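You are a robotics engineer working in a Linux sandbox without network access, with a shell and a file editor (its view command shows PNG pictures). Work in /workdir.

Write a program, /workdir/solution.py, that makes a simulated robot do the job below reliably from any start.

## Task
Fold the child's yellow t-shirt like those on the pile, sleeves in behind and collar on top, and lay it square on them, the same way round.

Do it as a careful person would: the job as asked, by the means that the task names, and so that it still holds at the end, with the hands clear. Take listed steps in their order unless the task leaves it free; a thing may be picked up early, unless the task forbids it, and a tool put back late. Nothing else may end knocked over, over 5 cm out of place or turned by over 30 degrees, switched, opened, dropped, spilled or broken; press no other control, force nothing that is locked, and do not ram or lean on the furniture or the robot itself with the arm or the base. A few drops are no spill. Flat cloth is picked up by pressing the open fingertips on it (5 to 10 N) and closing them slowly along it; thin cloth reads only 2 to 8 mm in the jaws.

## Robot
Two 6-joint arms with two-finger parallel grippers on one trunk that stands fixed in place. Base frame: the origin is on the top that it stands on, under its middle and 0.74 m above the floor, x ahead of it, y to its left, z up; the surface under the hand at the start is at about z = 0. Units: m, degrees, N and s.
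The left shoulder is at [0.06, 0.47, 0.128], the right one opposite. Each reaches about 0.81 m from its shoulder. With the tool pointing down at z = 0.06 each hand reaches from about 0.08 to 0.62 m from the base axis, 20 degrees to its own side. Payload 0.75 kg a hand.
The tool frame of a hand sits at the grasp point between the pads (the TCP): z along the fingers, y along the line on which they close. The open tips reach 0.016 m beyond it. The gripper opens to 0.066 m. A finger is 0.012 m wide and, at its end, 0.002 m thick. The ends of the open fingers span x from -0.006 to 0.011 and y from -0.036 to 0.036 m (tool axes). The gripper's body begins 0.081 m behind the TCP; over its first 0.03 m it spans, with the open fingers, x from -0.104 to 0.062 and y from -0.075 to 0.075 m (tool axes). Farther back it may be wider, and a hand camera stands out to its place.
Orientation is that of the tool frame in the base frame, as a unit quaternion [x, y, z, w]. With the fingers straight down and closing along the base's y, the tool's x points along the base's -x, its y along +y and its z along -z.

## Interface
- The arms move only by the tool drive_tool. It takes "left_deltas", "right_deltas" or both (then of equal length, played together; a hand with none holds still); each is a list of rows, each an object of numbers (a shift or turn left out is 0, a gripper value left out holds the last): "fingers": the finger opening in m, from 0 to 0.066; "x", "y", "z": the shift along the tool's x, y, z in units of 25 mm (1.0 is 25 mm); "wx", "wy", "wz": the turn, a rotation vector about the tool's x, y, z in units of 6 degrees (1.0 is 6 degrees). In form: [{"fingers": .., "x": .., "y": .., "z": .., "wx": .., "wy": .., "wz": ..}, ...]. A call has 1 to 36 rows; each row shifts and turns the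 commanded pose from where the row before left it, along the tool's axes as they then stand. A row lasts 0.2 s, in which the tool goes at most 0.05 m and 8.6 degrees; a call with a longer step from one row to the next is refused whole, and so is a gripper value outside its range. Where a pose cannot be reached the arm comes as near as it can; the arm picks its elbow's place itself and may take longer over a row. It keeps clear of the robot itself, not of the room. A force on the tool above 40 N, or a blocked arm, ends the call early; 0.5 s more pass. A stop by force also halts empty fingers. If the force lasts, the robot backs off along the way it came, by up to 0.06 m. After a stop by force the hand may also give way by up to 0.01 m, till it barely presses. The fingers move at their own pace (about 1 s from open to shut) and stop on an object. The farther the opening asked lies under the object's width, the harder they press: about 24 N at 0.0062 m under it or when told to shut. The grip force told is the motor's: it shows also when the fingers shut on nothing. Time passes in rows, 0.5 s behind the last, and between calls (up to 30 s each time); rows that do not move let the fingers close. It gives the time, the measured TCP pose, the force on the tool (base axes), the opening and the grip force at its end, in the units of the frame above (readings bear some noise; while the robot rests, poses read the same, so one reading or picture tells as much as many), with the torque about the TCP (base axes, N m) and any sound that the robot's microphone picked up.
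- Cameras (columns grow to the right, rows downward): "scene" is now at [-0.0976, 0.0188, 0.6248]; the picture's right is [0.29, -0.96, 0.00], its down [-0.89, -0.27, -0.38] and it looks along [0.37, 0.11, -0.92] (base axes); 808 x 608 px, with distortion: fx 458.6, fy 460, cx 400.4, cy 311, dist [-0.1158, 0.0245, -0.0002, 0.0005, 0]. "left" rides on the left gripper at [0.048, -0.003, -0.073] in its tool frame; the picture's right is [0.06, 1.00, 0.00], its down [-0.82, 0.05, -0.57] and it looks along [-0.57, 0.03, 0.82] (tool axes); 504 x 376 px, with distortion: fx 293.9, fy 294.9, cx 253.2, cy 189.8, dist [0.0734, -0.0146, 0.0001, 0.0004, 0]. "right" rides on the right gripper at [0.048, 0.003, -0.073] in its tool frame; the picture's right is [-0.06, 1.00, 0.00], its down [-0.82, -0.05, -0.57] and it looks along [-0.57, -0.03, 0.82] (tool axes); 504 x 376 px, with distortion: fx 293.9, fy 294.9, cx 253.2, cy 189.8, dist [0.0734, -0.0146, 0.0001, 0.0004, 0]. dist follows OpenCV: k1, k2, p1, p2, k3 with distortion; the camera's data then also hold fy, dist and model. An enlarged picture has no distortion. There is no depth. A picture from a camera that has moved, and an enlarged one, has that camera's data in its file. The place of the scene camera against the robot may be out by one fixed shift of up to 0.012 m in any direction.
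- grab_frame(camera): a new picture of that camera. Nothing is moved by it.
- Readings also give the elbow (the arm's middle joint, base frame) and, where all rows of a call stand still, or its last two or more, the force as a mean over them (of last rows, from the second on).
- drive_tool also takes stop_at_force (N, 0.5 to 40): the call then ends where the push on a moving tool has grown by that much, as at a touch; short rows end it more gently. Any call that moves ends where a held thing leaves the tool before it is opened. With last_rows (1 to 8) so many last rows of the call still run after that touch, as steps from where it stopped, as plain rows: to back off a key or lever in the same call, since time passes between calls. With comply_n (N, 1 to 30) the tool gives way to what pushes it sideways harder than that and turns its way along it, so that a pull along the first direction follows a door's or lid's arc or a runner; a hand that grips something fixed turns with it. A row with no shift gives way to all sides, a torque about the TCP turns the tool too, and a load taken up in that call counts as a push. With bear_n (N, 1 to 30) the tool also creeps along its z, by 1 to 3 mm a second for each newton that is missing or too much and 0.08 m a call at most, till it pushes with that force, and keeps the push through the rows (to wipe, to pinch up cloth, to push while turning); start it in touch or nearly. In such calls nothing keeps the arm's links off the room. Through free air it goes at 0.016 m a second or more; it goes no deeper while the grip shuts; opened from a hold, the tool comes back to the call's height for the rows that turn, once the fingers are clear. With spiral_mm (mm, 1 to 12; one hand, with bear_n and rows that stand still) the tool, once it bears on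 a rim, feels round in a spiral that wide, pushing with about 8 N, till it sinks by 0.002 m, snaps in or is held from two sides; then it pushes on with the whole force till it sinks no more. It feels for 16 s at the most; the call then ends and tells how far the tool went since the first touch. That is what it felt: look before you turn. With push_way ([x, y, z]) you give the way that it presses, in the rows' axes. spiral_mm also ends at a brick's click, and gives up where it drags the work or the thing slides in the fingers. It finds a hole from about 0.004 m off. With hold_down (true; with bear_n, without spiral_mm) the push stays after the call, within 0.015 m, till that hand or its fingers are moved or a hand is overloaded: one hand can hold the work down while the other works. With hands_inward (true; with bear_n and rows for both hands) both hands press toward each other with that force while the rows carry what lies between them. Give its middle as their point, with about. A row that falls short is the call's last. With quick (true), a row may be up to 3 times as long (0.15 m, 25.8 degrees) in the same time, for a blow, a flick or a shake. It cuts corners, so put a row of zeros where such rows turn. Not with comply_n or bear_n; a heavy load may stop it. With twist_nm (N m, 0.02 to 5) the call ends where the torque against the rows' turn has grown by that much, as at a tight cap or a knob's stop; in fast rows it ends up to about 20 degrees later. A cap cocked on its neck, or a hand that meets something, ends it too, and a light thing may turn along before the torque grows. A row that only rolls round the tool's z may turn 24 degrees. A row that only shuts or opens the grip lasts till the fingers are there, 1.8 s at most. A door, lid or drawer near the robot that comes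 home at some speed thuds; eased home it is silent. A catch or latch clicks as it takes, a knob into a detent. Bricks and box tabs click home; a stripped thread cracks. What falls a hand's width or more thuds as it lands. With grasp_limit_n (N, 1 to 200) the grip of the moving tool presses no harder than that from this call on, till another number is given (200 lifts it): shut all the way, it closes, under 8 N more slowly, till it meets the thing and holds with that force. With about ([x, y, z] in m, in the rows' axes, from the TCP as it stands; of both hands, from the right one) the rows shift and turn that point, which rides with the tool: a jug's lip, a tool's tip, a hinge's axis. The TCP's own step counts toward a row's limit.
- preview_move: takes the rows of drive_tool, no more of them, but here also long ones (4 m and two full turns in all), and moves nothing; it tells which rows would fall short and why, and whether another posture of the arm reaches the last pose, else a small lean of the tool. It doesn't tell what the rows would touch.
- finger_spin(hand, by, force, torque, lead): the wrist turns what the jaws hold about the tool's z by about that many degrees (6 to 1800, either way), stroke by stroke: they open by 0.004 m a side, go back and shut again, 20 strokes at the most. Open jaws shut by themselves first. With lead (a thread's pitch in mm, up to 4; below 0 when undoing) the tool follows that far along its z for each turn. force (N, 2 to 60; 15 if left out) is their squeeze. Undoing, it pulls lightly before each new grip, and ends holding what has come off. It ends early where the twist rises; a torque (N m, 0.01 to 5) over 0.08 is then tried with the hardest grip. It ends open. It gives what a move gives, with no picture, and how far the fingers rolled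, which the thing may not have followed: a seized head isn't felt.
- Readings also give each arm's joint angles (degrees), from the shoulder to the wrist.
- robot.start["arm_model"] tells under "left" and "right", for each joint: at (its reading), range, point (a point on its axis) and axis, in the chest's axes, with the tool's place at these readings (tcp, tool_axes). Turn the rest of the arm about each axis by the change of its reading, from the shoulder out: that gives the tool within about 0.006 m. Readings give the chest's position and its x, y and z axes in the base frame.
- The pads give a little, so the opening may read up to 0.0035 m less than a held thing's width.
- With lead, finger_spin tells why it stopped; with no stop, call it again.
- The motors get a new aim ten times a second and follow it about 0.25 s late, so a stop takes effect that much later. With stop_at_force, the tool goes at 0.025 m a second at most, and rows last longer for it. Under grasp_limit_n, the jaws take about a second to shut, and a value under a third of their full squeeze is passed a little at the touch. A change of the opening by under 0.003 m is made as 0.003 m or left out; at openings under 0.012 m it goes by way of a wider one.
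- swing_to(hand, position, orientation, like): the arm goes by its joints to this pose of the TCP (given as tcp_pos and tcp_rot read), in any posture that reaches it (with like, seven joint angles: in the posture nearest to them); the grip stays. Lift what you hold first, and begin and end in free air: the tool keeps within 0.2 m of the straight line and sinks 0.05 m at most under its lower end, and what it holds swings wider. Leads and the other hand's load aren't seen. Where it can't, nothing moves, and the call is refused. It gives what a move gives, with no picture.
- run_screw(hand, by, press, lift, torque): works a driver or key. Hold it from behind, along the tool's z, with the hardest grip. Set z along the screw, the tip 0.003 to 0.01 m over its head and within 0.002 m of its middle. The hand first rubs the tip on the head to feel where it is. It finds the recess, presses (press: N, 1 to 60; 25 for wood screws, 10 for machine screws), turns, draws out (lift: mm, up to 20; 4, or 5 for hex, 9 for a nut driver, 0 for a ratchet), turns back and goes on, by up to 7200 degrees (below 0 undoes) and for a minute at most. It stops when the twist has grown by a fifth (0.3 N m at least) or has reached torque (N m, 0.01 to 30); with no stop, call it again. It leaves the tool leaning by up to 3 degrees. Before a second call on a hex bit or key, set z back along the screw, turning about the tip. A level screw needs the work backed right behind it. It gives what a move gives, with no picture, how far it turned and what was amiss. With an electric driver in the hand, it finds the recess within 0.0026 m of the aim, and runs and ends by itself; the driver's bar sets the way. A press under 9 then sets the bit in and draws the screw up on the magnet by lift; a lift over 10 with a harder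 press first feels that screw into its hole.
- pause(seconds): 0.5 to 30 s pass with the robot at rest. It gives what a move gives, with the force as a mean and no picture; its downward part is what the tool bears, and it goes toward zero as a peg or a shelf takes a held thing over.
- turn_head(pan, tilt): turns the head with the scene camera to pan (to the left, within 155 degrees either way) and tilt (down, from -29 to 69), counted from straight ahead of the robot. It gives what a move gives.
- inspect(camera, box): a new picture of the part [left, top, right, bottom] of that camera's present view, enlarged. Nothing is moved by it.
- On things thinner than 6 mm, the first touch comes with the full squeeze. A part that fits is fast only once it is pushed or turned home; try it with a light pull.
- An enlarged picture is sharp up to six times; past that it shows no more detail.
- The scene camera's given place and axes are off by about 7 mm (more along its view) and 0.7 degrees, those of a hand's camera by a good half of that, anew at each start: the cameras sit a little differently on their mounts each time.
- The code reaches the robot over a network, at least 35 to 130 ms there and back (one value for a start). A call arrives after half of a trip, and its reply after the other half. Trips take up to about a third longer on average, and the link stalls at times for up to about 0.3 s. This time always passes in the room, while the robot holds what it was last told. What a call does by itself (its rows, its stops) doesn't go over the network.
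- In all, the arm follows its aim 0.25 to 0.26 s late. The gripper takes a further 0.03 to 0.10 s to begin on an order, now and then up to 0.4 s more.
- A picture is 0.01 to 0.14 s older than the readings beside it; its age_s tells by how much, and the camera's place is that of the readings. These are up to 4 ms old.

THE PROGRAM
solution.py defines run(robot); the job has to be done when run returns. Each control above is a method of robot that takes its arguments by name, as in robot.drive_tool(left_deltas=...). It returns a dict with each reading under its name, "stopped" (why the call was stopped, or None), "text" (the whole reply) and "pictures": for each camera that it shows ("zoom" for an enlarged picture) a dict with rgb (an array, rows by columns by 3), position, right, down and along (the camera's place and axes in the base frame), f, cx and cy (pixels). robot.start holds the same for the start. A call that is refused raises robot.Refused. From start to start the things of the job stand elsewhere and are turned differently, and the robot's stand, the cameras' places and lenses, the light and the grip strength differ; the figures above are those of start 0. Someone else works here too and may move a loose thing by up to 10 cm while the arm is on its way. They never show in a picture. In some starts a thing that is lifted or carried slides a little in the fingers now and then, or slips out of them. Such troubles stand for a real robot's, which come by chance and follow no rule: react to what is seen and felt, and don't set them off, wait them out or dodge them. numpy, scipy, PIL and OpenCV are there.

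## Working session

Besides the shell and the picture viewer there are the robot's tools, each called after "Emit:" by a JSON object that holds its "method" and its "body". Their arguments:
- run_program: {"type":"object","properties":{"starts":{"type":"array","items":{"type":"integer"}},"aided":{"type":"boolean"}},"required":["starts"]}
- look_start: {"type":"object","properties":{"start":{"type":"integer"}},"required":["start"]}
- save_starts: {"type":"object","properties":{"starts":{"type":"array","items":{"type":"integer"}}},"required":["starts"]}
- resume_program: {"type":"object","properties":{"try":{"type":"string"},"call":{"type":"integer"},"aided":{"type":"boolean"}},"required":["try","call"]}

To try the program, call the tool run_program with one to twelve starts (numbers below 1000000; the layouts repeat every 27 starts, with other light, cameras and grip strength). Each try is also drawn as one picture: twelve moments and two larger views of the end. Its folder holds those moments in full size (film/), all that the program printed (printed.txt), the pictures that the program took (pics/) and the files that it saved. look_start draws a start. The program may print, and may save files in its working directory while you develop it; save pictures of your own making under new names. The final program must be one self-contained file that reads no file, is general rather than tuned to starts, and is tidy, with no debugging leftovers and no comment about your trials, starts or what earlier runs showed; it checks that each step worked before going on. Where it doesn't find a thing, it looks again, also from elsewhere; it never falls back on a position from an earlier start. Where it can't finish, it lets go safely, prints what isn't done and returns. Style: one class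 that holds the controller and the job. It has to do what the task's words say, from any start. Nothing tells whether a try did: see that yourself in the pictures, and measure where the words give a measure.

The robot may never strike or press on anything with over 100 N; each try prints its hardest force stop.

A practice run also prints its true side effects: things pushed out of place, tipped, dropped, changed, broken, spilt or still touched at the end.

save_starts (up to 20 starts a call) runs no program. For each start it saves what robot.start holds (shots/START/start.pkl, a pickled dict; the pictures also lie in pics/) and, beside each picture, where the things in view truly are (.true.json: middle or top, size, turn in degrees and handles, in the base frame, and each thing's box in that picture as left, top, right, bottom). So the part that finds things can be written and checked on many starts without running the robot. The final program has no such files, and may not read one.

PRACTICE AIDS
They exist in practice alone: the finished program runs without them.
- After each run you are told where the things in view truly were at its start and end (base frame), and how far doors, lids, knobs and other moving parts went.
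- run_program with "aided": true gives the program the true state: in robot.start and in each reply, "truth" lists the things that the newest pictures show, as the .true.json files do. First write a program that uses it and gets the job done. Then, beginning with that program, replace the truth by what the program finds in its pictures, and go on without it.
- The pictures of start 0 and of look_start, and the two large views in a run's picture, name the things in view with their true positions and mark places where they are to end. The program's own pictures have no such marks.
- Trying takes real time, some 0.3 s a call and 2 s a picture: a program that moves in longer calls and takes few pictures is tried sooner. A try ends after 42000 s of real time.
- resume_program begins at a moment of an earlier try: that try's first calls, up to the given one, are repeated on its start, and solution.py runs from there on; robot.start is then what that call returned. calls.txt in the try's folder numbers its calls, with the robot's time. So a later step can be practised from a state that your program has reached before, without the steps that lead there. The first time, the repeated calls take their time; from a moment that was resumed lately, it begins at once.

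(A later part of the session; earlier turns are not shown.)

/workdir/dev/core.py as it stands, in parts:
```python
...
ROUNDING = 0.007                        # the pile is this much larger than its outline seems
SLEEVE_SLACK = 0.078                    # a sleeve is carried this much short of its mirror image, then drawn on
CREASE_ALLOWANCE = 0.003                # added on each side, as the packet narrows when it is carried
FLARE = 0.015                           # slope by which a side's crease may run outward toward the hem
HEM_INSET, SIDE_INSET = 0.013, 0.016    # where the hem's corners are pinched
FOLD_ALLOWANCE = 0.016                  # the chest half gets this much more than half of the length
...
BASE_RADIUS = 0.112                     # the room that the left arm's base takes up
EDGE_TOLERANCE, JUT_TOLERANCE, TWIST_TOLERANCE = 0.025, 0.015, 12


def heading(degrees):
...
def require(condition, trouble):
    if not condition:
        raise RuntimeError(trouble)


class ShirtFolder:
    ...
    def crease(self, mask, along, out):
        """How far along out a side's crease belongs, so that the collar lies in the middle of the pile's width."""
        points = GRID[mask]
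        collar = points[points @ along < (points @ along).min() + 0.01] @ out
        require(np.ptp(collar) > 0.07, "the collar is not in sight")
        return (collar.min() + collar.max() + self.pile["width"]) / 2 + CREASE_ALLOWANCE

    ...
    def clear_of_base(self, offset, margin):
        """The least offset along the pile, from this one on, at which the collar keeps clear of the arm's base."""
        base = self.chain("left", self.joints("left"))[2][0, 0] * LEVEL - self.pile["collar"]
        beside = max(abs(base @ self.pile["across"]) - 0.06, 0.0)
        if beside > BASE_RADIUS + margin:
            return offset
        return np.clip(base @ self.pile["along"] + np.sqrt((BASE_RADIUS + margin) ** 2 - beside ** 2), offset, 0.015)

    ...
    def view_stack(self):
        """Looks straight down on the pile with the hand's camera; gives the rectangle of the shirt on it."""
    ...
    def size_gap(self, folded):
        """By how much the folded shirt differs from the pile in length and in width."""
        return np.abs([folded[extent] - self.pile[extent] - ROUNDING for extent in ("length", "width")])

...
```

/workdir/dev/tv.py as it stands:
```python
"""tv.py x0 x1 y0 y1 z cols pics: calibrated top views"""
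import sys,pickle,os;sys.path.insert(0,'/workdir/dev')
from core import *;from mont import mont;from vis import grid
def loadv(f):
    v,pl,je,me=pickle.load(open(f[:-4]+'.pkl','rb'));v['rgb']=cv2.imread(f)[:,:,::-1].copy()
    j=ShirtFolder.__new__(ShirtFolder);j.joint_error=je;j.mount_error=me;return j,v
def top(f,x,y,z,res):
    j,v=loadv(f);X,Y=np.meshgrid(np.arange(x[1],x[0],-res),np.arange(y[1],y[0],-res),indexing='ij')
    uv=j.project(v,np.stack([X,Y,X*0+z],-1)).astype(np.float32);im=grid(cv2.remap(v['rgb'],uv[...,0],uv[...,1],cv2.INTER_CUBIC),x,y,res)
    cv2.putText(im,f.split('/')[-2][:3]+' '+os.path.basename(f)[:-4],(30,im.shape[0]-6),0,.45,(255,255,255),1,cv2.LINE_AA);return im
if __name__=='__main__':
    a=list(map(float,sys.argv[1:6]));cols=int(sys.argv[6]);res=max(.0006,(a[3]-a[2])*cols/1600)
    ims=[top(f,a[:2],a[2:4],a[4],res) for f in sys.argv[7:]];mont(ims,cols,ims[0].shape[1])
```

```bash
cd /workdir; sed -n 620,860p dev/core.py
```

```text
        """How far the cloth reaches beyond where a side's crease belongs."""
        return (GRID[mask] @ out).max() - self.crease(mask, along, out)

    def carry_sleeve(self, hand, mask, along, out):
        """Pinches the cloth that reaches farthest in the direction out, and carries it over the shirt's back."""
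        yaw, way = bearing(out), heading(bearing(out - 0.27 * along))
        grip = GRID[mask][np.argmax(GRID[mask] @ way)] - 0.008 * way
        end = grip - (2 * (grip @ out - self.crease(mask, along, out)) - SLEEVE_SLACK) * out - 0.005 * along
        self.touch_down({hand: (grip, fingers_down(yaw, 40, yaw))}, 0.03, 5.0, mask, FLAT_Z)
        self.shut([hand])
        # Swinging out toward the hem turns the whole side over with the sleeve; the lean keeps the wrist bent.
        arch = self.arch(grip + 0.008 * UP, end + 0.035 * UP, 0.08, 14, 0.035 * along)
        self.follow({hand: [(point, fingers_down(yaw, 40 + 10 * part, yaw - 20 * SIDES[hand] * part), None)
                            for point, part in arch]})

    def pull_in(self, hand, mask, along, out):
        """Draws the held sleeve on till the side's crease runs straight and where it belongs."""
        for _ in range(3):
            mask = self.cloth(self.close_up(GRID[mask]), STRIP_Z)
            require(self.overhang(mask, along, out) < 0.04, "the side did not turn over")
            point, way = self.edge(GRID[mask], along, -SIDES[hand], 0.15, 0.9)
            flare = np.clip(way @ out - FLARE, 0, 0.07)
            wide = np.clip(point @ out - self.crease(mask, along, out) - 0.085 * flare, 0, 0.02)
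            if wide < 0.002 and flare < 0.012:
                return
            self.shift([hand], -1.3 * wide * out - 0.17 * flare * along, 0.008)

    def smooth_cuff(self, hand, along, out, height):
        """Lets the sleeve go and strokes its curled cuff out flat, with the fingertips at this height."""
        yaw, cuff = bearing(out), self.goal[hand][0] * LEVEL + 0.01 * along
        self.release([hand], OPEN)
        self.move({hand: (cuff + 0.07 * UP, fingers_down(yaw, 30, yaw - 10 * SIDES[hand]), None)}, 0.02)
        self.move({hand: (cuff + 0.065 * UP + 0.04 * out, None, 0.02)}, 0.02)
        self.move({hand: (cuff + 0.033 * UP + 0.034 * out, None, None)}, 0.015)
        self.move({hand: (cuff + height * UP + 0.016 * out, None, None)}, 0.01)
        self.move({hand: (cuff + height * UP - 0.075 * out, None, None)}, 0.015)
        self.move({hand: (cuff + 0.09 * UP - 0.075 * out, fingers_down(yaw, 15, yaw), None)}, 0.025)
        self.park([hand])

    def fold_side(self, hand, stroke_height):
        """Folds in the side of the shirt that lies across from this hand."""
        mask = self.look(FLAT_Z)
        along = max((self.edge(GRID[mask], self.shirt["along"], side, 0.55, 0.92)[1] for side in SIDES.values()),
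                    key=self.shirt["along"].dot)
        out = -SIDES[hand] * np.cross(UP, along)
        if self.overhang(mask, along, out) > 0.025:
            self.carry_sleeve(hand, mask, along, out)
            self.pull_in(hand, mask, along, out)
            self.smooth_cuff(hand, along, out, stroke_height)
            mask = self.look(STRIP_Z)
        require(self.overhang(mask, along, out) < 0.025, "a side of the shirt still sticks out")

    # ---------------------------------------------------------------- folding in half

    def take_hem(self, strip):
        """Pinches both corners of the hem, spreads them and draws the strip straight, away from the trunk."""
        along, across, yaw, grips = strip["along"], strip["across"], bearing(strip["along"]), {}
        for hand, side in SIDES.items():
            corner = self.edge(GRID[strip["mask"]], along, side, 0.85, 0.95)[0]
            grip = corner + ((strip["end"] - corner) @ along - HEM_INSET) * along - SIDE_INSET * side * across
            grips[hand] = grip, fingers_down(yaw + 90 * side, 15, yaw - 90 * side)
        self.touch_down(grips, 0.036, 4.0, strip["mask"], STRIP_Z)
        self.shut(HANDS)
        draw = np.clip(0.11 - strip["collar"][0], 0.01, 0.05) * along + 0.012 * UP
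        self.move({hand: (grips[hand][0] + draw + 0.008 * side * across, None, None)
                   for hand, side in SIDES.items()}, 0.015)

    def lay_hem(self, strip):
        """Carries the held hem over to its mirror image in a line square across the middle of the strip."""
        mask = self.cloth(self.close_up(GRID[strip["mask"]], 0.06), STRIP_Z)
        shoulders, waist = self.centre_line(mask, strip["along"], (0.12, 0.26), (0.43, 0.57))
        along = heading(bearing(waist - shoulders))
        across = np.cross(UP, along)
        collar = shoulders + ((GRID[mask] - shoulders) @ along).min() * along
        middle = collar + (strip["length"] / 2 + FOLD_ALLOWANCE) * along
        apart = (self.goal["left"][0] - self.goal["right"][0]) @ across
        paths = {}
        for hand, side in SIDES.items():
            start, axes = self.goal[hand]
            end = middle - ((start - middle) @ along) * along + side * apart / 2 * across + 0.04 * UP
            paths[hand] = [(point, axes, None) for point, _ in self.arch(start, end, 0.14, 20)]
        self.follow(paths)
        self.release(HANDS, 0.045)
        self.shift(HANDS, 0.07 * UP - 0.02 * along)
        self.park()

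    def fold_in_half(self):
        longest = self.pile["length"] + 0.04
        strip = self.measure_folded(self.look(STRIP_Z))
        if strip["length"] > longest:
            self.take_hem(strip)
            self.lay_hem(strip)
        require(self.measure_folded(self.look(PACKET_Z))["length"] < longest, "the hem has not come over")

    # ---------------------------------------------------------------- laying it on the pile

    @staticmethod
    def laying_path(collar, yaw, roll, length):
        """The hand's poses from holding the packet hanging over this place to having it laid out from there."""
        return [(collar + (length - 0.055) * np.sin(angle) ** 1.3 * heading(yaw)
                 + (0.02 + (length - 0.04) * np.cos(angle)) * UP,
                 fingers_down(yaw + roll, 35 + 30 * angle / np.pi, yaw + 180))
                for angle in np.linspace(0, np.pi / 2, 13)]

    def take_packet(self, packet):
        """Scoops the folded shirt up by the middle of its fold, till it hangs collar down."""
        along, yaw, floor = packet["along"], bearing(packet["along"]), self.shirt["floor"]
        side = 1 if self.shirt["chest_up"] else -1      # the same finger always gets the chest's side
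        axes, lean = fingers_down(yaw + 90 * side, SCOOP_TILT, yaw + 180), np.radians(SCOOP_TILT)
        grip = packet["end"] + (0.004 - SCOOP_OPENING / 2 * np.cos(lean)) * along + floor * UP
        grip -= 0.003 * axes[:, 0]                      # the fingertips are not centred on the tool's axis
        self.touch_down({"left": (grip, axes)}, SCOOP_OPENING, 3.0, packet["mask"], floor + PACKET_Z)
        start, sink = self.goal["left"][0], -SCOOP_OPENING / 2 * np.sin(lean) * UP - 0.006 * along
        self.follow({"left": [(start + sink * part, axes, SCOOP_OPENING * (1 - part))
                              for part in (0.25, 0.5, 0.72, 1.0)]})
        self.shut(["left"])
        self.follow({"left": [(grip + (0.01 + 0.21 * np.sin(angle)) * UP - (0.096 - 0.09 * np.cos(angle)) * along,
                               fingers_down(yaw + 90 * side, SCOOP_TILT * (1 - angle / np.pi * 2), yaw + 180), None)
                              for angle in np.linspace(0, np.pi / 2, 11)[1:]]})
        # If it has to go back, it is laid out again rather than lowered in a heap.
        back = self.laying_path(packet["collar"] + floor * UP, yaw, 90 * side, packet["length"])
        self.trail["left"] = back[::-1] + [(back[0][0] + 0.05 * UP, back[0][1]), self.goal["left"]]

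    def clear_of_base(self, offset, margin):
        """The least offset along the pile, from this one on, at which the collar keeps clear of the arm's base."""
        base = self.chain("left", self.joints("left"))[2][0, 0] * LEVEL - self.pile["collar"]
        beside = max(abs(base @ self.pile["across"]) - 0.06, 0.0)
        if beside > BASE_RADIUS + margin:
            return offset
        return np.clip(base @ self.pile["along"] + np.sqrt((BASE_RADIUS + margin) ** 2 - beside ** 2), offset, 0.015)

    def landing(self):
        """Where on the pile the collar is set down."""
        return self.pile["collar"] + self.clear_of_base(-DRAG, 0.0) * self.pile["along"]

    def bring_over_pile(self, length):
        """Turns the hanging shirt's chest to the pile's collar end and holds it there, wherever the pile now is."""
        lookout = np.array([0.25, 0.07, self.pile["top"] + length + 0.02])
        for _ in range(3):
            self.move({"left": (lookout, fingers_down(0), None)}, 0.03)
            self.pile = self.search(lambda: self.sight_pile(self.pile["top"]))[0]
            yaw = bearing(self.pile["along"])
            self.move({"left": (lookout + [0.02, 0.08, 0], fingers_down(min(yaw + 90, 80)), None)}, 0.03)
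            self.move({"left": (self.landing() + lookout[2] * UP, fingers_down(yaw + 90, 35, yaw + 180), None)}, 0.025)
            if not self.pile_moved():
                return
        raise RuntimeError("the pile keeps moving")

    def draw_into_place(self, along):
        """Draws the laid shirt on by its fold till it lies over the middle of the pile."""
        top = self.pile["top"]
        middle = self.pile["centre"] + (0.004 + self.clear_of_base(0.0, 0.016)) * along
        for _ in range(4):
            mask = self.cloth(self.close_up(GRID[self.pile["mask"]] + top * UP, 0.06), top + 0.006, top + 0.018)
            require(mask.sum() > 8000, "the shirt is not seen on the pile")
            short = (middle - GRID[mask].mean(0)) @ along
            if short < 0.003:
                return
            self.shift(["left"], min(short, 0.025) * along, 0.008)

    def lay_packet(self, length):
        """Sets the collar end down, lowers the rest away from it, draws the shirt into place and lets go."""
        yaw, top = bearing(self.pile["along"]) - LAYING_SKEW, self.pile["top"]
        along = heading(yaw)
        self.follow({"left": [(*pose, None) for pose in self.laying_path(self.landing() + top * UP, yaw, 90, length)]})
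        self.draw_into_place(along)
        self.release(["left"], 0.03)
        self.shirt = dict(along=along, floor=top, chest_up=True)
        clear = self.goal["left"][0] + 0.035 * along + 0.015 * UP
        self.move({"left": (clear, fingers_down(yaw + 90, 42, yaw + 180), None)}, 0.012)
        self.move({"left": (clear + 0.1 * UP, fingers_down(yaw + 90), None)}, 0.03)
        self.park(["left"])

    def view_stack(self):
        """Looks straight down on the pile with the hand's camera; gives the rectangle of the shirt on it."""
        above = self.pile["centre"] + (self.pile["top"] + 0.25) * UP
        self.move({"left": (above, fingers_down(0, 21, 180), OPEN)}, 0.04)
        mask = self.cloth(self.picture("left"), self.pile["top"] + PACKET_Z)
        self.park(["left"])
        require(mask.sum() > 8000, "the shirt is not seen on the pile")
        return self.measure_folded(mask)

    def size_gap(self, folded):
        """By how much the folded shirt differs from the pile in length and in width."""
        return np.abs([folded[extent] - self.pile[extent] - ROUNDING for extent in ("length", "width")])

    def stack(self):
        """Takes the packet from where it lies and lays it on the pile."""
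        packet = self.measure_folded(self.look(self.shirt["floor"] + PACKET_Z))
        require(self.size_gap(packet).max() < 0.05, "the shirt no longer lies folded")
        self.take_packet(packet)
        self.bring_over_pile(packet["length"])
        self.lay_packet(packet["length"])
        require(not self.pile_moved(), "the pile was moved")
        self.laid = laid = self.view_stack()
        offset = np.abs([(laid["centre"] - self.pile["centre"]) @ self.pile[way] for way in ("along", "across")])
        twist = np.degrees(np.arccos(min(laid["along"] @ self.pile["along"], 1.0)))
        require((offset + self.size_gap(laid) / 2).max() < EDGE_TOLERANCE and twist < TWIST_TOLERANCE,
                "the shirt does not lie square on the pile")

    # ---------------------------------------------------------------- the job

    def check_neatness(self):
        require(self.size_gap(self.laid).max() < EDGE_TOLERANCE, "its size differs from that of the other shirts")
        require(self.laid["jut"] < JUT_TOLERANCE, "some of its cloth sticks out")

    def attempt(self, step):
        """Does a step of the job, backing out and looking anew when it goes wrong."""
        for tries_left in (2, 1, 0):
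            try:
                return step()
            except self.troubles:
                self.back_out()
                if not tries_left:
                    raise

    def run(self):
        steps = [("finding the shirt and the pile", self.survey),
                 ("folding the left side in", lambda: self.fold_side("right", 0.018)),
                 ("folding the right side in", lambda: self.fold_side("left", 0.021)),
                 ("folding the shirt in half", self.fold_in_half),
                 ("laying it square on the pile", self.stack)]
        for index, (_, step) in enumerate(steps):
            try:
                self.attempt(step)
            except self.troubles as trouble:
                print(f"Stopped: {trouble}. Not done: {', '.join(name for name, _ in steps[index:])}.")
                return
        try:
            self.check_neatness()
            print("The shirt lies folded on the pile.")
        except RuntimeError as trouble:
            print(f"The shirt lies on the pile, but is not folded neatly: {trouble}.")


def run(robot):
    ShirtFolder(robot).run()
```

```bash
cd /workdir; cat runs/025_start386/printed.txt | cut -c1-240 | tail -60; cat dev/harness.py; cat dev/h10.py; cat dev/mk.py
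```

```text
Stopped: the shirt does not lie square on the pile. Not done: laying it square on the pile.

import time as _t, pickle as _p, base64 as _b, zlib as _z, sys as _s, traceback as _tb
_LOG=open("log.txt","w");_T0=_t.time();_print=print
def fmt(x):
    if isinstance(x,np.ndarray): return str((x*1e3).round().astype(int))
    if isinstance(x,(float,np.floating)): return f"{x:.4f}"
    if isinstance(x,dict) and 'mask' in x: return ' '.join(f"{k}={fmt(x[k])}" for k in('length','width','jut','collar','end','top') if k in x)+f" ang={bearing(x['along']):.1f}"
    return str(x)
def log(*a): _LOG.write(" ".join(map(fmt,a))+"\n");_LOG.flush()
def print(*a):
    _print(*a);log("PRINT",*a)
def caller(skip):
    f=_s._getframe(2)
    while f.f_code.co_name in skip or f.f_code.co_name.startswith('<'): f=f.f_back
    return f.f_code.co_name
class Count:
    def __init__(s,r): s._r=r;s.start=r.start;s.n=0;s.Refused=r.Refused;s.last_truth=None
    def __getattr__(s,k):
        f=getattr(s._r,k)
        def g(**a):
            s.n+=1;o=f(**a)
            if o.get('truth') and a.get('camera')=='scene': s.last_truth=o['truth']
            return o
        return g
class Dev(ShirtFolder):
    def __init__(s,robot):
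        r=Count(robot);s.npic=0
        if STATE:
            s.__dict__.update(_p.loads(_z.decompress(_b.b64decode(STATE))));r.n=s.ncall;s.robot=r
        else: super().__init__(r)
    def checkpoint(s,name):
        s.ncall=s.robot.n;d={k:v for k,v in s.__dict__.items() if k!='robot' and not k.isupper()}
        d['state']={k:v for k,v in s.state.items() if k not in('pictures','truth')}
        d['overview']=dict(s.overview,rgb=s.overview['rgb']*0)
        _p.dump(d,open(f'ck_{name}.pkl','wb'));log('== CHECKPOINT',name,'call',s.ncall)
    def drive(s,rows):
        n=caller(('move','follow','shift','drive'))
        try: return super().drive(rows)
        finally:
            o=s.state
            for l in o['text'].split('\n'):
                if not l.startswith(('left_','right_','time_s','chest','head','left joints','right joints','truth')): log('   >>',l[:200])
            if n not in('calibrate','park','evaluate','view_stack') or o['stopped']:
              for h in rows:
                p,R=s.pose(h)
                log(f"#{s.robot.n} {n[:9]} {h[0]} t{o['time_s']:.0f} r{_t.time()-_T0:.0f}",p,'e',p-s.goal[h][0],'F',o[h+'_ft_force'],'op',str(round(o[h+'_opening']*1e3,1)),o['stopped'] or '')
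    def picture(s,camera,box=None):
        n=caller(('close_up','picture','look','search','find_shirt','sight_pile','measure_laid'))
        v=super().picture(camera,box);s.npic+=1;n={'view_stack':'evaluate'}.get(n,n);name=f"p{s.npic:02d}_{n}_{'z' if box else camera[0]}"
        cv2.imwrite(name+'.png',v['rgb'][:,:,::-1])
        _p.dump((dict(v,rgb=None),s.place(v),s.joint_error,s.mount_error),open(name+'.pkl','wb'))
        if n!='calibrate': log('   pic',name)
        return v
    def truth(s,tag,every=False):
        for t in s.robot.last_truth or []:
            if every or 'yellow' in t['name']: log('TRUTH',tag,{k:v for k,v in t.items() if k not in('box','own_corners')})
    def measure_folded(s,z):
        r=super().measure_folded(z);P=GRID[r['mask']];u=(P-r['collar'])@r['along'];v=(P-r['collar'])@r['across']
        st=np.linspace(.03,r['length']-.015,7)
        log('OVER' if s.shirt['chest_up'] else 'FOLDED',r,'L',np.array([v[abs(u-t)<.003].max() for t in st]),'R',np.array([v[abs(u-t)<.003].min() for t in st]));s.truth('f');return r
    def clear_of_base(s,a,b):
        r=super().clear_of_base(a,b);log('CLEAR',a,float(r));return r
    def find_pile(s,v,top):
        r=super().find_pile(v,top);log('PILE',r,r['centre']);return r
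    def fit_errors(s,*a):
        r=super().fit_errors(*a);log('MISFIT',r);return r
    def back_out(s):
        log('BACKOUT',_tb.format_exc().strip().split('\n')[-1],[f.name for f in _tb.extract_tb(_s.exc_info()[2])]);super().back_out()
    def evaluate(s):
        s.close_up(GRID[s.pile['mask']]+s.pile['top']*UP,.05);s.picture('scene');s.truth('end',True)
class X(Dev):
    def fold_side(s,hand,h):
        s.checkpoint('open' if hand=='right' else 'one');super().fold_side(hand,h)
    def fold_in_half(s):
        s.checkpoint('two');super().fold_in_half()
    def stack(s):
        s.checkpoint('half');super().stack()
def run(robot):
    import os
    s=X(robot);v=V[int(os.getcwd().split('start')[-1].split('_')[0])//27%len(V)];log(v);globals().update(v);s.run()
    if s.pile: s.evaluate()
V=[dict(SLEEVE_SLACK=.09,CREASE_ALLOWANCE=0,FLARE=-.012),dict(SLEEVE_SLACK=.09,CREASE_ALLOWANCE=-.002,FLARE=.003),dict(SLEEVE_SLACK=.094,CREASE_ALLOWANCE=0,FLARE=-.027)]
"""mk.py experiment.py [run checkpoint]"""
import sys,base64,zlib,pickle
d='/workdir/dev/';st='None'
if len(sys.argv)>2:
    b=open(f'/workdir/runs/{sys.argv[2]}/ck_{sys.argv[3]}.pkl','rb').read();st=repr(base64.b64encode(zlib.compress(b)).decode())
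    print('resume',sys.argv[2],'call',pickle.loads(b)['ncall'])
core=open(d+'core.py').read().split('\n\ndef run(robot)')[0]
src=core+f'\nSTATE={st}\n'+open(d+'harness.py').read()+open(d+sys.argv[1]).read()
compile(src,'s','exec');open('/workdir/solution.py','w').write(src)
```

```bash
cd /workdir; grep -E "OVER|CLEAR|PILE|BACKOUT|FOLDED|TRUTH|CHECK" runs/025_start386/log.txt | cut -c1-260; cat dev/q.py; python3 dev/q.py 025
```

```text
PILE length=0.1760 width=0.1557 jut=0.0027 collar=[174 403   0] end=[338 340   0] top=0.0300 ang=-21.2 [256 372   0]
PILE length=0.1726 width=0.1534 jut=0.0035 collar=[158 400   0] end=[318 335   0] top=0.0300 ang=-22.4 [238 368   0]
PILE length=0.1723 width=0.1558 jut=0.0037 collar=[159 399   0] end=[318 332   0] top=0.0300 ang=-22.8 [238 366   0]
PILE length=0.1712 width=0.1548 jut=0.0039 collar=[157 397   0] end=[315 330   0] top=0.0360 ang=-23.2 [236 364   0]
== CHECKPOINT open call 47
== CHECKPOINT one call 72
== CHECKPOINT two call 93
FOLDED length=0.3471 width=0.1620 jut=0.0151 collar=[64 22  0] end=[411  23   0] ang=0.1 L [81 81 80 80 81 82 83] R [-79 -79 -80 -82 -82 -82 -82]
TRUTH f {'name': 'yellow t-shirt', 'centre': [0.24, 0.021, 0.007], 'corners': [[0.089, 0.1, 0.004], [0.088, -0.058, 0.006], [0.419, -0.063, 0.008], [0.42, 0.104, 0.013]], 'top_z': 0.025, 'lies_open': 0.59, 'neck': [0.081, 0.021, 0.002]}
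FOLDED length=0.1841 width=0.1624 jut=0.0034 collar=[117  27   0] end=[301  18   0] ang=-2.7 L [84 84 82 79 80 80 81] R [-81 -85 -82 -81 -80 -80 -79]
TRUTH f {'name': 'yellow t-shirt', 'centre': [0.228, 0.019, 0.011], 'corners': [[0.143, -0.057, 0.005], [0.3, -0.065, 0.006], [0.303, 0.099, 0.01], [0.147, 0.107, 0.016]], 'top_z': 0.045, 'lies_open': 0.3, 'neck': [0.138, 0.023, 0.002]}
== CHECKPOINT half call 110
FOLDED length=0.1843 width=0.1622 jut=0.0029 collar=[117  27   0] end=[301  18   0] ang=-2.8 L [83 84 82 79 80 80 81] R [-81 -84 -82 -81 -80 -80 -79]
TRUTH f {'name': 'yellow t-shirt', 'centre': [0.228, 0.019, 0.011], 'corners': [[0.143, -0.057, 0.005], [0.3, -0.065, 0.006], [0.303, 0.099, 0.01], [0.147, 0.107, 0.016]], 'top_z': 0.045, 'lies_open': 0.3, 'neck': [0.138, 0.023, 0.002]}
PILE length=0.1714 width=0.1524 jut=0.0035 collar=[156 398   0] end=[315 333   0] top=0.0360 ang=-22.4 [236 365   0]
PILE length=0.1712 width=0.1560 jut=0.0028 collar=[157 397   0] end=[314 329   0] top=0.0360 ang=-23.2 [236 363   0]
CLEAR -0.0280 -0.0061
CLEAR -0.0280 -0.0061
CLEAR 0.0000 0.0099
OVER length=0.1903 width=0.1533 jut=0.0037 collar=[169 399   0] end=[337 310   0] ang=-27.9 L [74 75 78 80 79 75 53] R [-73 -76 -79 -78 -77 -77 -57]
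TRUTH f {'name': 'yellow t-shirt', 'centre': [0.263, 0.35, 0.056], 'corners': [[0.15, 0.333, 0.056], [0.285, 0.258, 0.055], [0.354, 0.382, 0.043], [0.216, 0.455, 0.047]], 'top_z': 0.075, 'lies_open': 0.28, 'neck': [0.186, 0.397, 0.042]}
BACKOUT RuntimeError: the shirt does not lie square on the pile ['attempt', 'stack', 'stack', 'require']
== CHECKPOINT half call 147
OVER length=0.1911 width=0.1495 jut=0.0055 collar=[167 404   0] end=[337 317   0] ang=-27.3 L [69 72 75 79 80 73 54] R [-79 -75 -73 -75 -72 -77 -60]
TRUTH f {'name': 'yellow t-shirt', 'centre': [0.263, 0.35, 0.056], 'corners': [[0.15, 0.333, 0.056], [0.285, 0.258, 0.055], [0.354, 0.382, 0.043], [0.216, 0.455, 0.047]], 'top_z': 0.075, 'lies_open': 0.28, 'neck': [0.186, 0.397, 0.042]}
PILE length=0.1698 width=0.1521 jut=0.0032 collar=[155 396   0] end=[312 330   0] top=0.0360 ang=-22.8 [233 363   0]
PILE length=0.1712 width=0.1547 jut=0.0041 collar=[155 398   0] end=[311 327   0] top=0.0360 ang=-24.4 [233 362   0]
CLEAR -0.0280 -0.0045
CLEAR -0.0280 -0.0045
CLEAR 0.0000 0.0115
OVER length=0.1906 width=0.1425 jut=0.0089 collar=[176 394   0] end=[337 293   0] ang=-32.0 L [79 78 77 75 71 58 29] R [-79 -78 -78 -77 -72 -57 -38]
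TRUTH f {'name': 'yellow t-shirt', 'centre': [0.262, 0.341, 0.058], 'corners': [[0.151, 0.314, 0.043], [0.299, 0.269, 0.063], [0.34, 0.366, 0.042], [0.237, 0.453, 0.047]], 'top_z': 0.081, 'lies_open': 0.26, 'neck': [0.192, 0.391, 0.043]}
BACKOUT RuntimeError: the shirt does not lie square on the pile ['attempt', 'stack', 'stack', 'require']
== CHECKPOINT half call 184
OVER length=0.1940 width=0.1435 jut=0.0127 collar=[169 394   0] end=[341 304   0] ang=-27.8 L [78 80 77 74 69 61 37] R [-82 -80 -74 -72 -71 -63 -35]
TRUTH f {'name': 'yellow t-shirt', 'centre': [0.262, 0.341, 0.058], 'corners': [[0.151, 0.314, 0.043], [0.299, 0.269, 0.063], [0.34, 0.366, 0.042], [0.237, 0.453, 0.047]], 'top_z': 0.081, 'lies_open': 0.26, 'neck': [0.192, 0.391, 0.043]}
PILE length=0.1712 width=0.1531 jut=0.0027 collar=[151 399   0] end=[306 325   0] top=0.0360 ang=-25.5 [228 362   0]
PILE length=0.1713 width=0.1548 jut=0.0041 collar=[152 400   0] end=[305 323   0] top=0.0360 ang=-26.6 [228 361   0]
CLEAR -0.0280 -0.0018
CLEAR -0.0280 -0.0018
CLEAR 0.0000 0.0142
OVER length=0.1867 width=0.1402 jut=0.0137 collar=[183 394   0] end=[333 282   0] ang=-36.8 L [83 80 78 74 67 53 30] R [-81 -80 -77 -75 -69 -53 -31]
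TRUTH f {'name': 'yellow t-shirt', 'centre': [0.259, 0.339, 0.057], 'corners': [[0.146, 0.32, 0.043], [0.269, 0.262, 0.052], [0.347, 0.307, 0.064], [0.249, 0.449, 0.06]], 'top_z': 0.078, 'lies_open': 0.26, 'neck': [0.194, 0.391, 0.049]}
BACKOUT RuntimeError: the shirt does not lie square on the pile ['attempt', 'stack', 'stack', 'require']
TRUTH end {'name': 'yellow t-shirt', 'centre': [0.259, 0.339, 0.057], 'corners': [[0.146, 0.32, 0.043], [0.269, 0.262, 0.052], [0.347, 0.307, 0.064], [0.249, 0.449, 0.06]], 'top_z': 0.078, 'lies_open': 0.26, 'neck': [0.194, 0.391, 0.049]}
TRUTH end {'name': 'folded pink t-shirt', 'centre': [0.23, 0.356, 0.03], 'size': [0.163, 0.178, 0.02], 'yaw': 63.0, 'tilt': 0, 'foot_top_z': [0.02, 0.04]}
TRUTH end {'name': 'folded teal t-shirt', 'centre': [0.235, 0.372, 0.01], 'size': [0.163, 0.178, 0.02], 'yaw': 65.0, 'tilt': 0, 'foot_top_z': [-0.002, 0.022]}
"""q.py runs..: neatness figures from the overhead picture"""
import sys,glob,re,ast
from tv import *
def pick(d,pat,i):
    f=sorted(glob.glob(f'{d}/p*_{pat}.png'),key=lambda f:int(os.path.basename(f)[1:].split('_')[0]));return f[i] if f and -len(f)<=i<len(f) else None
def truth(d,tag): return [ast.literal_eval(l.split(' ',2)[2]) for l in open(d+'/log.txt') if l.startswith('TRUTH '+tag)]
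for run in sys.argv[1:]:
  for d in sorted(glob.glob(f'/workdir/runs/{run}_start*'),key=lambda d:int(d.split('start')[-1])):
    f=pick(d,'evaluate_l',0);L=open(d+'/log.txt').read()
    if not f: print(run,d.split('start')[-1],'FAIL',re.findall('PRINT (.*)',L));continue
    E=truth(d,'end');T=[t for t in E if 'pink' in t['name']][0];Y=[t for t in E if 'yellow' in t['name']][0]
    j,v=loadv(f);A=heading(T['yaw']-90);B=np.cross(UP,A);c=np.array(T['centre'])*LEVEL
    g=(np.arange(300)-150)*.001;P=c+g[:,None,None]*A+g[None,:,None]*B+.057*UP;uv=j.project(v,P).astype(np.float32)
    m=cv2.remap(j.yellow(v['rgb']).astype(np.uint8)*255,uv[...,0],uv[...,1],cv2.INTER_LINEAR)>127;m=binary_fill_holes(patches(m)[0])
    p=np.argwhere(m)-150;(_,sz,an)=cv2.minAreaRect(p.astype(np.float32));an=(an+45)%90-45
    u0,u1=p[:,0].min(),p[:,0].max();w=[int(np.ptp(p[p[:,0]==u,1])) for u in(u0+35,(u0+u1)//2,u1-18)]
    nk=((np.array(Y['neck'])-c)@B)*1e3-(p[:,1].min()+p[:,1].max())/2
    ops=re.findall(r' take_pack .* op ([\d.]+)',L);pk=re.findall(r'FOLDED length=(\S+) width=(\S+).* ang=(\S+)',L)[1]
    print(run,d.split('start')[-1],f"rect {max(sz):.0f}x{min(sz):.0f} ang {an:.0f} fill {m.sum()/sz[0]/sz[1]:.2f} w {w} edges u {u0+89},{u1-89} v {p[:,1].min()+81},{p[:,1].max()-81} neck {nk:.0f} top {Y['top_z']*1e3:.0f} op {'>'.join(ops[:2])} |",re.sub(r"['{} ]|SCOOP_","",L.split('\n')[0])[:60],'BACKOUT'*L.count('BACKOUT'),'>>'*L.count('>>'))
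025 324 rect 184x162 ang 0 fill 0.88 w [150, 159, 145] edges u 6,12 v -9,-9 neck -4 top 81 op 3.7>3.4 | SLEEVE_SLACK:0.09,CREASE_ALLOWANCE:0,FLARE:-0.012  
025 325 rect 185x170 ang 4 fill 0.84 w [158, 168, 121] edges u 2,9 v 5,15 neck -4 top 75 op 6.5>5.7 | SLEEVE_SLACK:0.09,CREASE_ALLOWANCE:0,FLARE:-0.012  
025 332 rect 189x166 ang 4 fill 0.83 w [142, 163, 137] edges u -2,12 v 3,6 neck 12 top 81 op 7.0>5.2 | SLEEVE_SLACK:0.09,CREASE_ALLOWANCE:0,FLARE:-0.012  
025 334 rect 175x160 ang 0 fill 0.88 w [150, 152, 139] edges u 1,-2 v 5,3 neck 0 top 85 op 6.5>6.3 | SLEEVE_SLACK:0.09,CREASE_ALLOWANCE:0,FLARE:-0.012  
025 352 rect 178x155 ang -1 fill 0.88 w [143, 152, 136] edges u -1,-1 v 5,-2 neck 1 top 78 op 6.2>5.9 | SLEEVE_SLACK:0.09,CREASE_ALLOWANCE:-0.002,FLARE:0.003  
025 356 rect 179x156 ang 0 fill 0.86 w [138, 150, 145] edges u -2,-1 v -6,-12 neck 9 top 78 op 7.7>6.0 | SLEEVE_SLACK:0.09,CREASE_ALLOWANCE:-0.002,FLARE:0.003  
025 359 rect 180x153 ang 3 fill 0.87 w [137, 146, 149] edges u 6,11 v 2,-5 neck -5 top 77 op 6.1>5.1 | SLEEVE_SLACK:0.09,CREASE_ALLOWANCE:-0.002,FLARE:0.003  
025 363 rect 181x146 ang -2 fill 0.90 w [138, 145, 142] edges u -4,-1 v -2,-16 neck 12 top 78 op 7.3>5.9 | SLEEVE_SLACK:0.09,CREASE_ALLOWANCE:-0.002,FLARE:0.003  
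025 379 rect 183x152 ang -0 fill 0.86 w [144, 150, 114] edges u 2,7 v 0,-9 neck 14 top 82 op 6.1>5.7 | SLEEVE_SLACK:0.094,CREASE_ALLOWANCE:0,FLARE:-0.027  
025 382 rect 180x171 ang 0 fill 0.85 w [165, 166, 124] edges u 5,7 v 4,13 neck -10 top 77 op 7.2>6.4 | SLEEVE_SLACK:0.094,CREASE_ALLOWANCE:0,FLARE:-0.027  
025 386 rect 186x155 ang 0 fill 0.87 w [145, 153, 110] edges u 17,25 v 13,6 neck 5 top 78 op 6.6>4.6 | SLEEVE_SLACK:0.094,CREASE_ALLOWANCE:0,FLARE:-0.027 BACKOUTBACKOUTBACKOUT 
025 391 rect 184x165 ang -7 fill 0.86 w [149, 162, 136] edges u 1,9 v 5,10 neck 11 top 78 op 6.6>6.3 | SLEEVE_SLACK:0.094,CREASE_ALLOWANCE:0,FLARE:-0.027  
```

```bash
cd /workdir; cp dev/core.py dev/core_025.py; python3 - <<'E'
s=open('dev/core.py').read()
def rep(a,b):
    global s
    assert s.count(a)==1,(a,s.count(a))
    s=s.replace(a,b)
rep("SLEEVE_SLACK = 0.078  ","SLEEVE_SLACK = 0.09   ")
rep("""CREASE_ALLOWANCE = 0.003                # added on each side, as the packet narrows when it is carried
FLARE = 0.015                           # slope by which a side's crease may run outward toward the hem
""","""CREASE_BULGE = 0.001                    # a side's crease eases outward by this much when the sleeve is let go
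""")
rep("/ 2 + CREASE_ALLOWANCE","/ 2 - CREASE_BULGE")
rep("np.clip(way @ out - FLARE, 0, 0.07)","np.clip(way @ out, 0, 0.07)")
rep("self.clear_of_base(0.0, 0.016)","self.clear_of_base(0.0, 0.012)")
rep("""EDGE_TOLERANCE, JUT_TOLERANCE, TWIST_TOLERANCE = 0.025, 0.015, 12
""","""EDGE_TOLERANCE, JUT_TOLERANCE, TWIST_TOLERANCE = 0.025, 0.015, 12
RELAY_FROM = 1.25                       # laying it again loosens the fold, so it takes this many tolerances
""")
rep("""    def stack(self):
""","""    def misplacement(self):
        \"\"\"How far the laid shirt's edges and heading are from the pile's, as a part of what is allowed.\"\"\"
        offset = np.abs([(self.laid["centre"] - self.pile["centre"]) @ self.pile[way] for way in ("along", "across")])
        twist = np.degrees(np.arccos(min(self.laid["along"] @ self.pile["along"], 1.0)))
        return max((offset + self.size_gap(self.laid) / 2).max() / EDGE_TOLERANCE, twist / TWIST_TOLERANCE)

    def stack(self):
""")
rep("""        self.laid = laid = self.view_stack()
        offset = np.abs([(laid["centre"] - self.pile["centre"]) @ self.pile[way] for way in ("along", "across")])
        twist = np.degrees(np.arccos(min(laid["along"] @ self.pile["along"], 1.0)))
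        require((offset + self.size_gap(laid) / 2).max() < EDGE_TOLERANCE and twist < TWIST_TOLERANCE,
                "the shirt does not lie square on the pile")
""","""        self.laid = self.view_stack()
        require(self.misplacement() < RELAY_FROM, "the shirt does not lie square on the pile")
""")
rep("""        require(self.laid["jut"] < JUT_TOLERANCE, "some of its cloth sticks out")
""","""        require(self.laid["jut"] < JUT_TOLERANCE, "some of its cloth sticks out")
        require(self.misplacement() < 1, "its edges are not in line with those of the other shirts")
""")
open('dev/core.py','w').write(s)
E
cp dev/core.py solution.py; python3 -c "import ast;ast.parse(open('solution.py').read())"; awk 'length>120' solution.py; cat dev/rep.py; cat dev/tv.py
```

```text
"""rep.py run what: montage over all starts of a run"""
import sys,glob,re,ast,json
from tv import *
run,what=sys.argv[1:3];D=sorted(glob.glob(f'/workdir/runs/{run}_start*'),key=lambda d:int(d.split('start')[-1]))
def pick(d,pat,i):
    f=sorted(glob.glob(f'{d}/p*_{pat}.png'),key=lambda f:int(os.path.basename(f)[1:].split('_')[0]));return f[i] if f and -len(f)<=i<len(f) else None
def label(im,d,t=''): cv2.putText(im,d.split('start')[-1]+' '+t,(4,16),0,.55,(255,255,255),1,cv2.LINE_AA);return im
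def truth(d,tag):
    return [ast.literal_eval(l.split(' ',2)[2]) for l in open(d+'/log.txt') if l.startswith('TRUTH '+tag)]
def inpile(d,f,z,res=.0008,n=330):
    T=[t for t in truth(d,'end') if 'pink' in t['name']][0];j,v=loadv(f);A=heading(T['yaw']-90);B=np.cross(UP,A);c=np.array(T['centre'])*LEVEL
    g=(n/2-np.arange(n))*res;P=c+g[:,None,None]*A+g[None,:,None]*B+z*UP;uv=j.project(v,P).astype(np.float32)
    im=cv2.remap(np.ascontiguousarray(v['rgb'][:,:,::-1]),uv[...,0],uv[...,1],cv2.INTER_CUBIC)
    for m,col in((0,(255,0,0)),(.025,(0,0,255))): cv2.rectangle(im,(int(n/2-(.0815+m)/res),int(n/2-(.089+m)/res)),(int(n/2+(.0815+m)/res),int(n/2+(.089+m)/res)),col)
    return im
ims=[]
for d in D:
    if what=='strip': f=pick(d,'fold_in_half_z',0);im=f and top(f,(.04,.45),(-.12,.16),.008,.00105)
    if what=='pack': f=pick(d,'stack_z',0);im=f and top(f,(.06,.33),(-.12,.15),.015,.001)
    if what=='end': f=pick(d,'evaluate_z',int(sys.argv[3]) if sys.argv[3:] else 0);im=f and cv2.resize(cv2.imread(f),(400,300),interpolation=cv2.INTER_AREA)
    if what=='over': f=pick(d,'evaluate_l',int(sys.argv[3]) if sys.argv[3:] else 0);im=f and inpile(d,f,.057)
    if what=='pic': f=pick(d,sys.argv[3],int(sys.argv[4]));im=f and cv2.resize(cv2.imread(f),(400,300),interpolation=cv2.INTER_AREA)
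    if what=='sum':
        L=open(d+'/log.txt').read();print(d.split('start')[-1],L.split('\n')[0][:70],'| grips',' '.join(re.findall(r' shut .* op ([\d.]+)',L)),'| top',[int(t['top_z']*1e3) for t in truth(d,'') if 'top_z' in t],'|',[(int(float(a)*1e3),int(float(b)*1e3),c) for a,b,c in re.findall(r'FOLDED length=(\S+) width=(\S+).* ang=(\S+)',L)[:2]],'| short',L.count('>>'),re.findall('BACKOUT (.*)',L),[p for p in re.findall('PRINT (.*)',L) if not p.startswith('The shirt lies')])
        E=truth(d,'end')
        if E:
            T=[t for t in E if 'pink' in t['name']][0];Y=[t for t in E if 'yellow' in t['name']][0];A=heading(T['yaw']-90);M=np.array([A,np.cross(UP,A)]);f=lambda p:((np.array(p)-T['centre'])@M.T*1e3).round().astype(int).tolist()
            print('     centre',f(Y['centre']),'corners',f(Y['corners']),'neck',f(Y['neck']),Y['lies_open'])
        continue
    if f: ims.append(label(np.ascontiguousarray(im),d))
if ims: mont(ims,4 if what in('end','pic') else 6 if what!='over' else 4,ims[0].shape[1],f'/workdir/m_{what}.png')
"""tv.py x0 x1 y0 y1 z cols pics: calibrated top views"""
import sys,pickle,os;sys.path.insert(0,'/workdir/dev')
from core import *;from mont import mont;from vis import grid
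def loadv(f):
    v,pl,je,me=pickle.load(open(f[:-4]+'.pkl','rb'));v['rgb']=cv2.imread(f)[:,:,::-1].copy()
    j=ShirtFolder.__new__(ShirtFolder);j.joint_error=je;j.mount_error=me;return j,v
def top(f,x,y,z,res):
    j,v=loadv(f);X,Y=np.meshgrid(np.arange(x[1],x[0],-res),np.arange(y[1],y[0],-res),indexing='ij')
    uv=j.project(v,np.stack([X,Y,X*0+z],-1)).astype(np.float32);im=grid(cv2.remap(v['rgb'],uv[...,0],uv[...,1],cv2.INTER_CUBIC),x,y,res)
    cv2.putText(im,f.split('/')[-2][:3]+' '+os.path.basename(f)[:-4],(30,im.shape[0]-6),0,.45,(255,255,255),1,cv2.LINE_AA);return im
if __name__=='__main__':
    a=list(map(float,sys.argv[1:6]));cols=int(sys.argv[6]);res=max(.0006,(a[3]-a[2])*cols/1600)
    ims=[top(f,a[:2],a[2:4],a[4],res) for f in sys.argv[7:]];mont(ims,cols,ims[0].shape[1])
```

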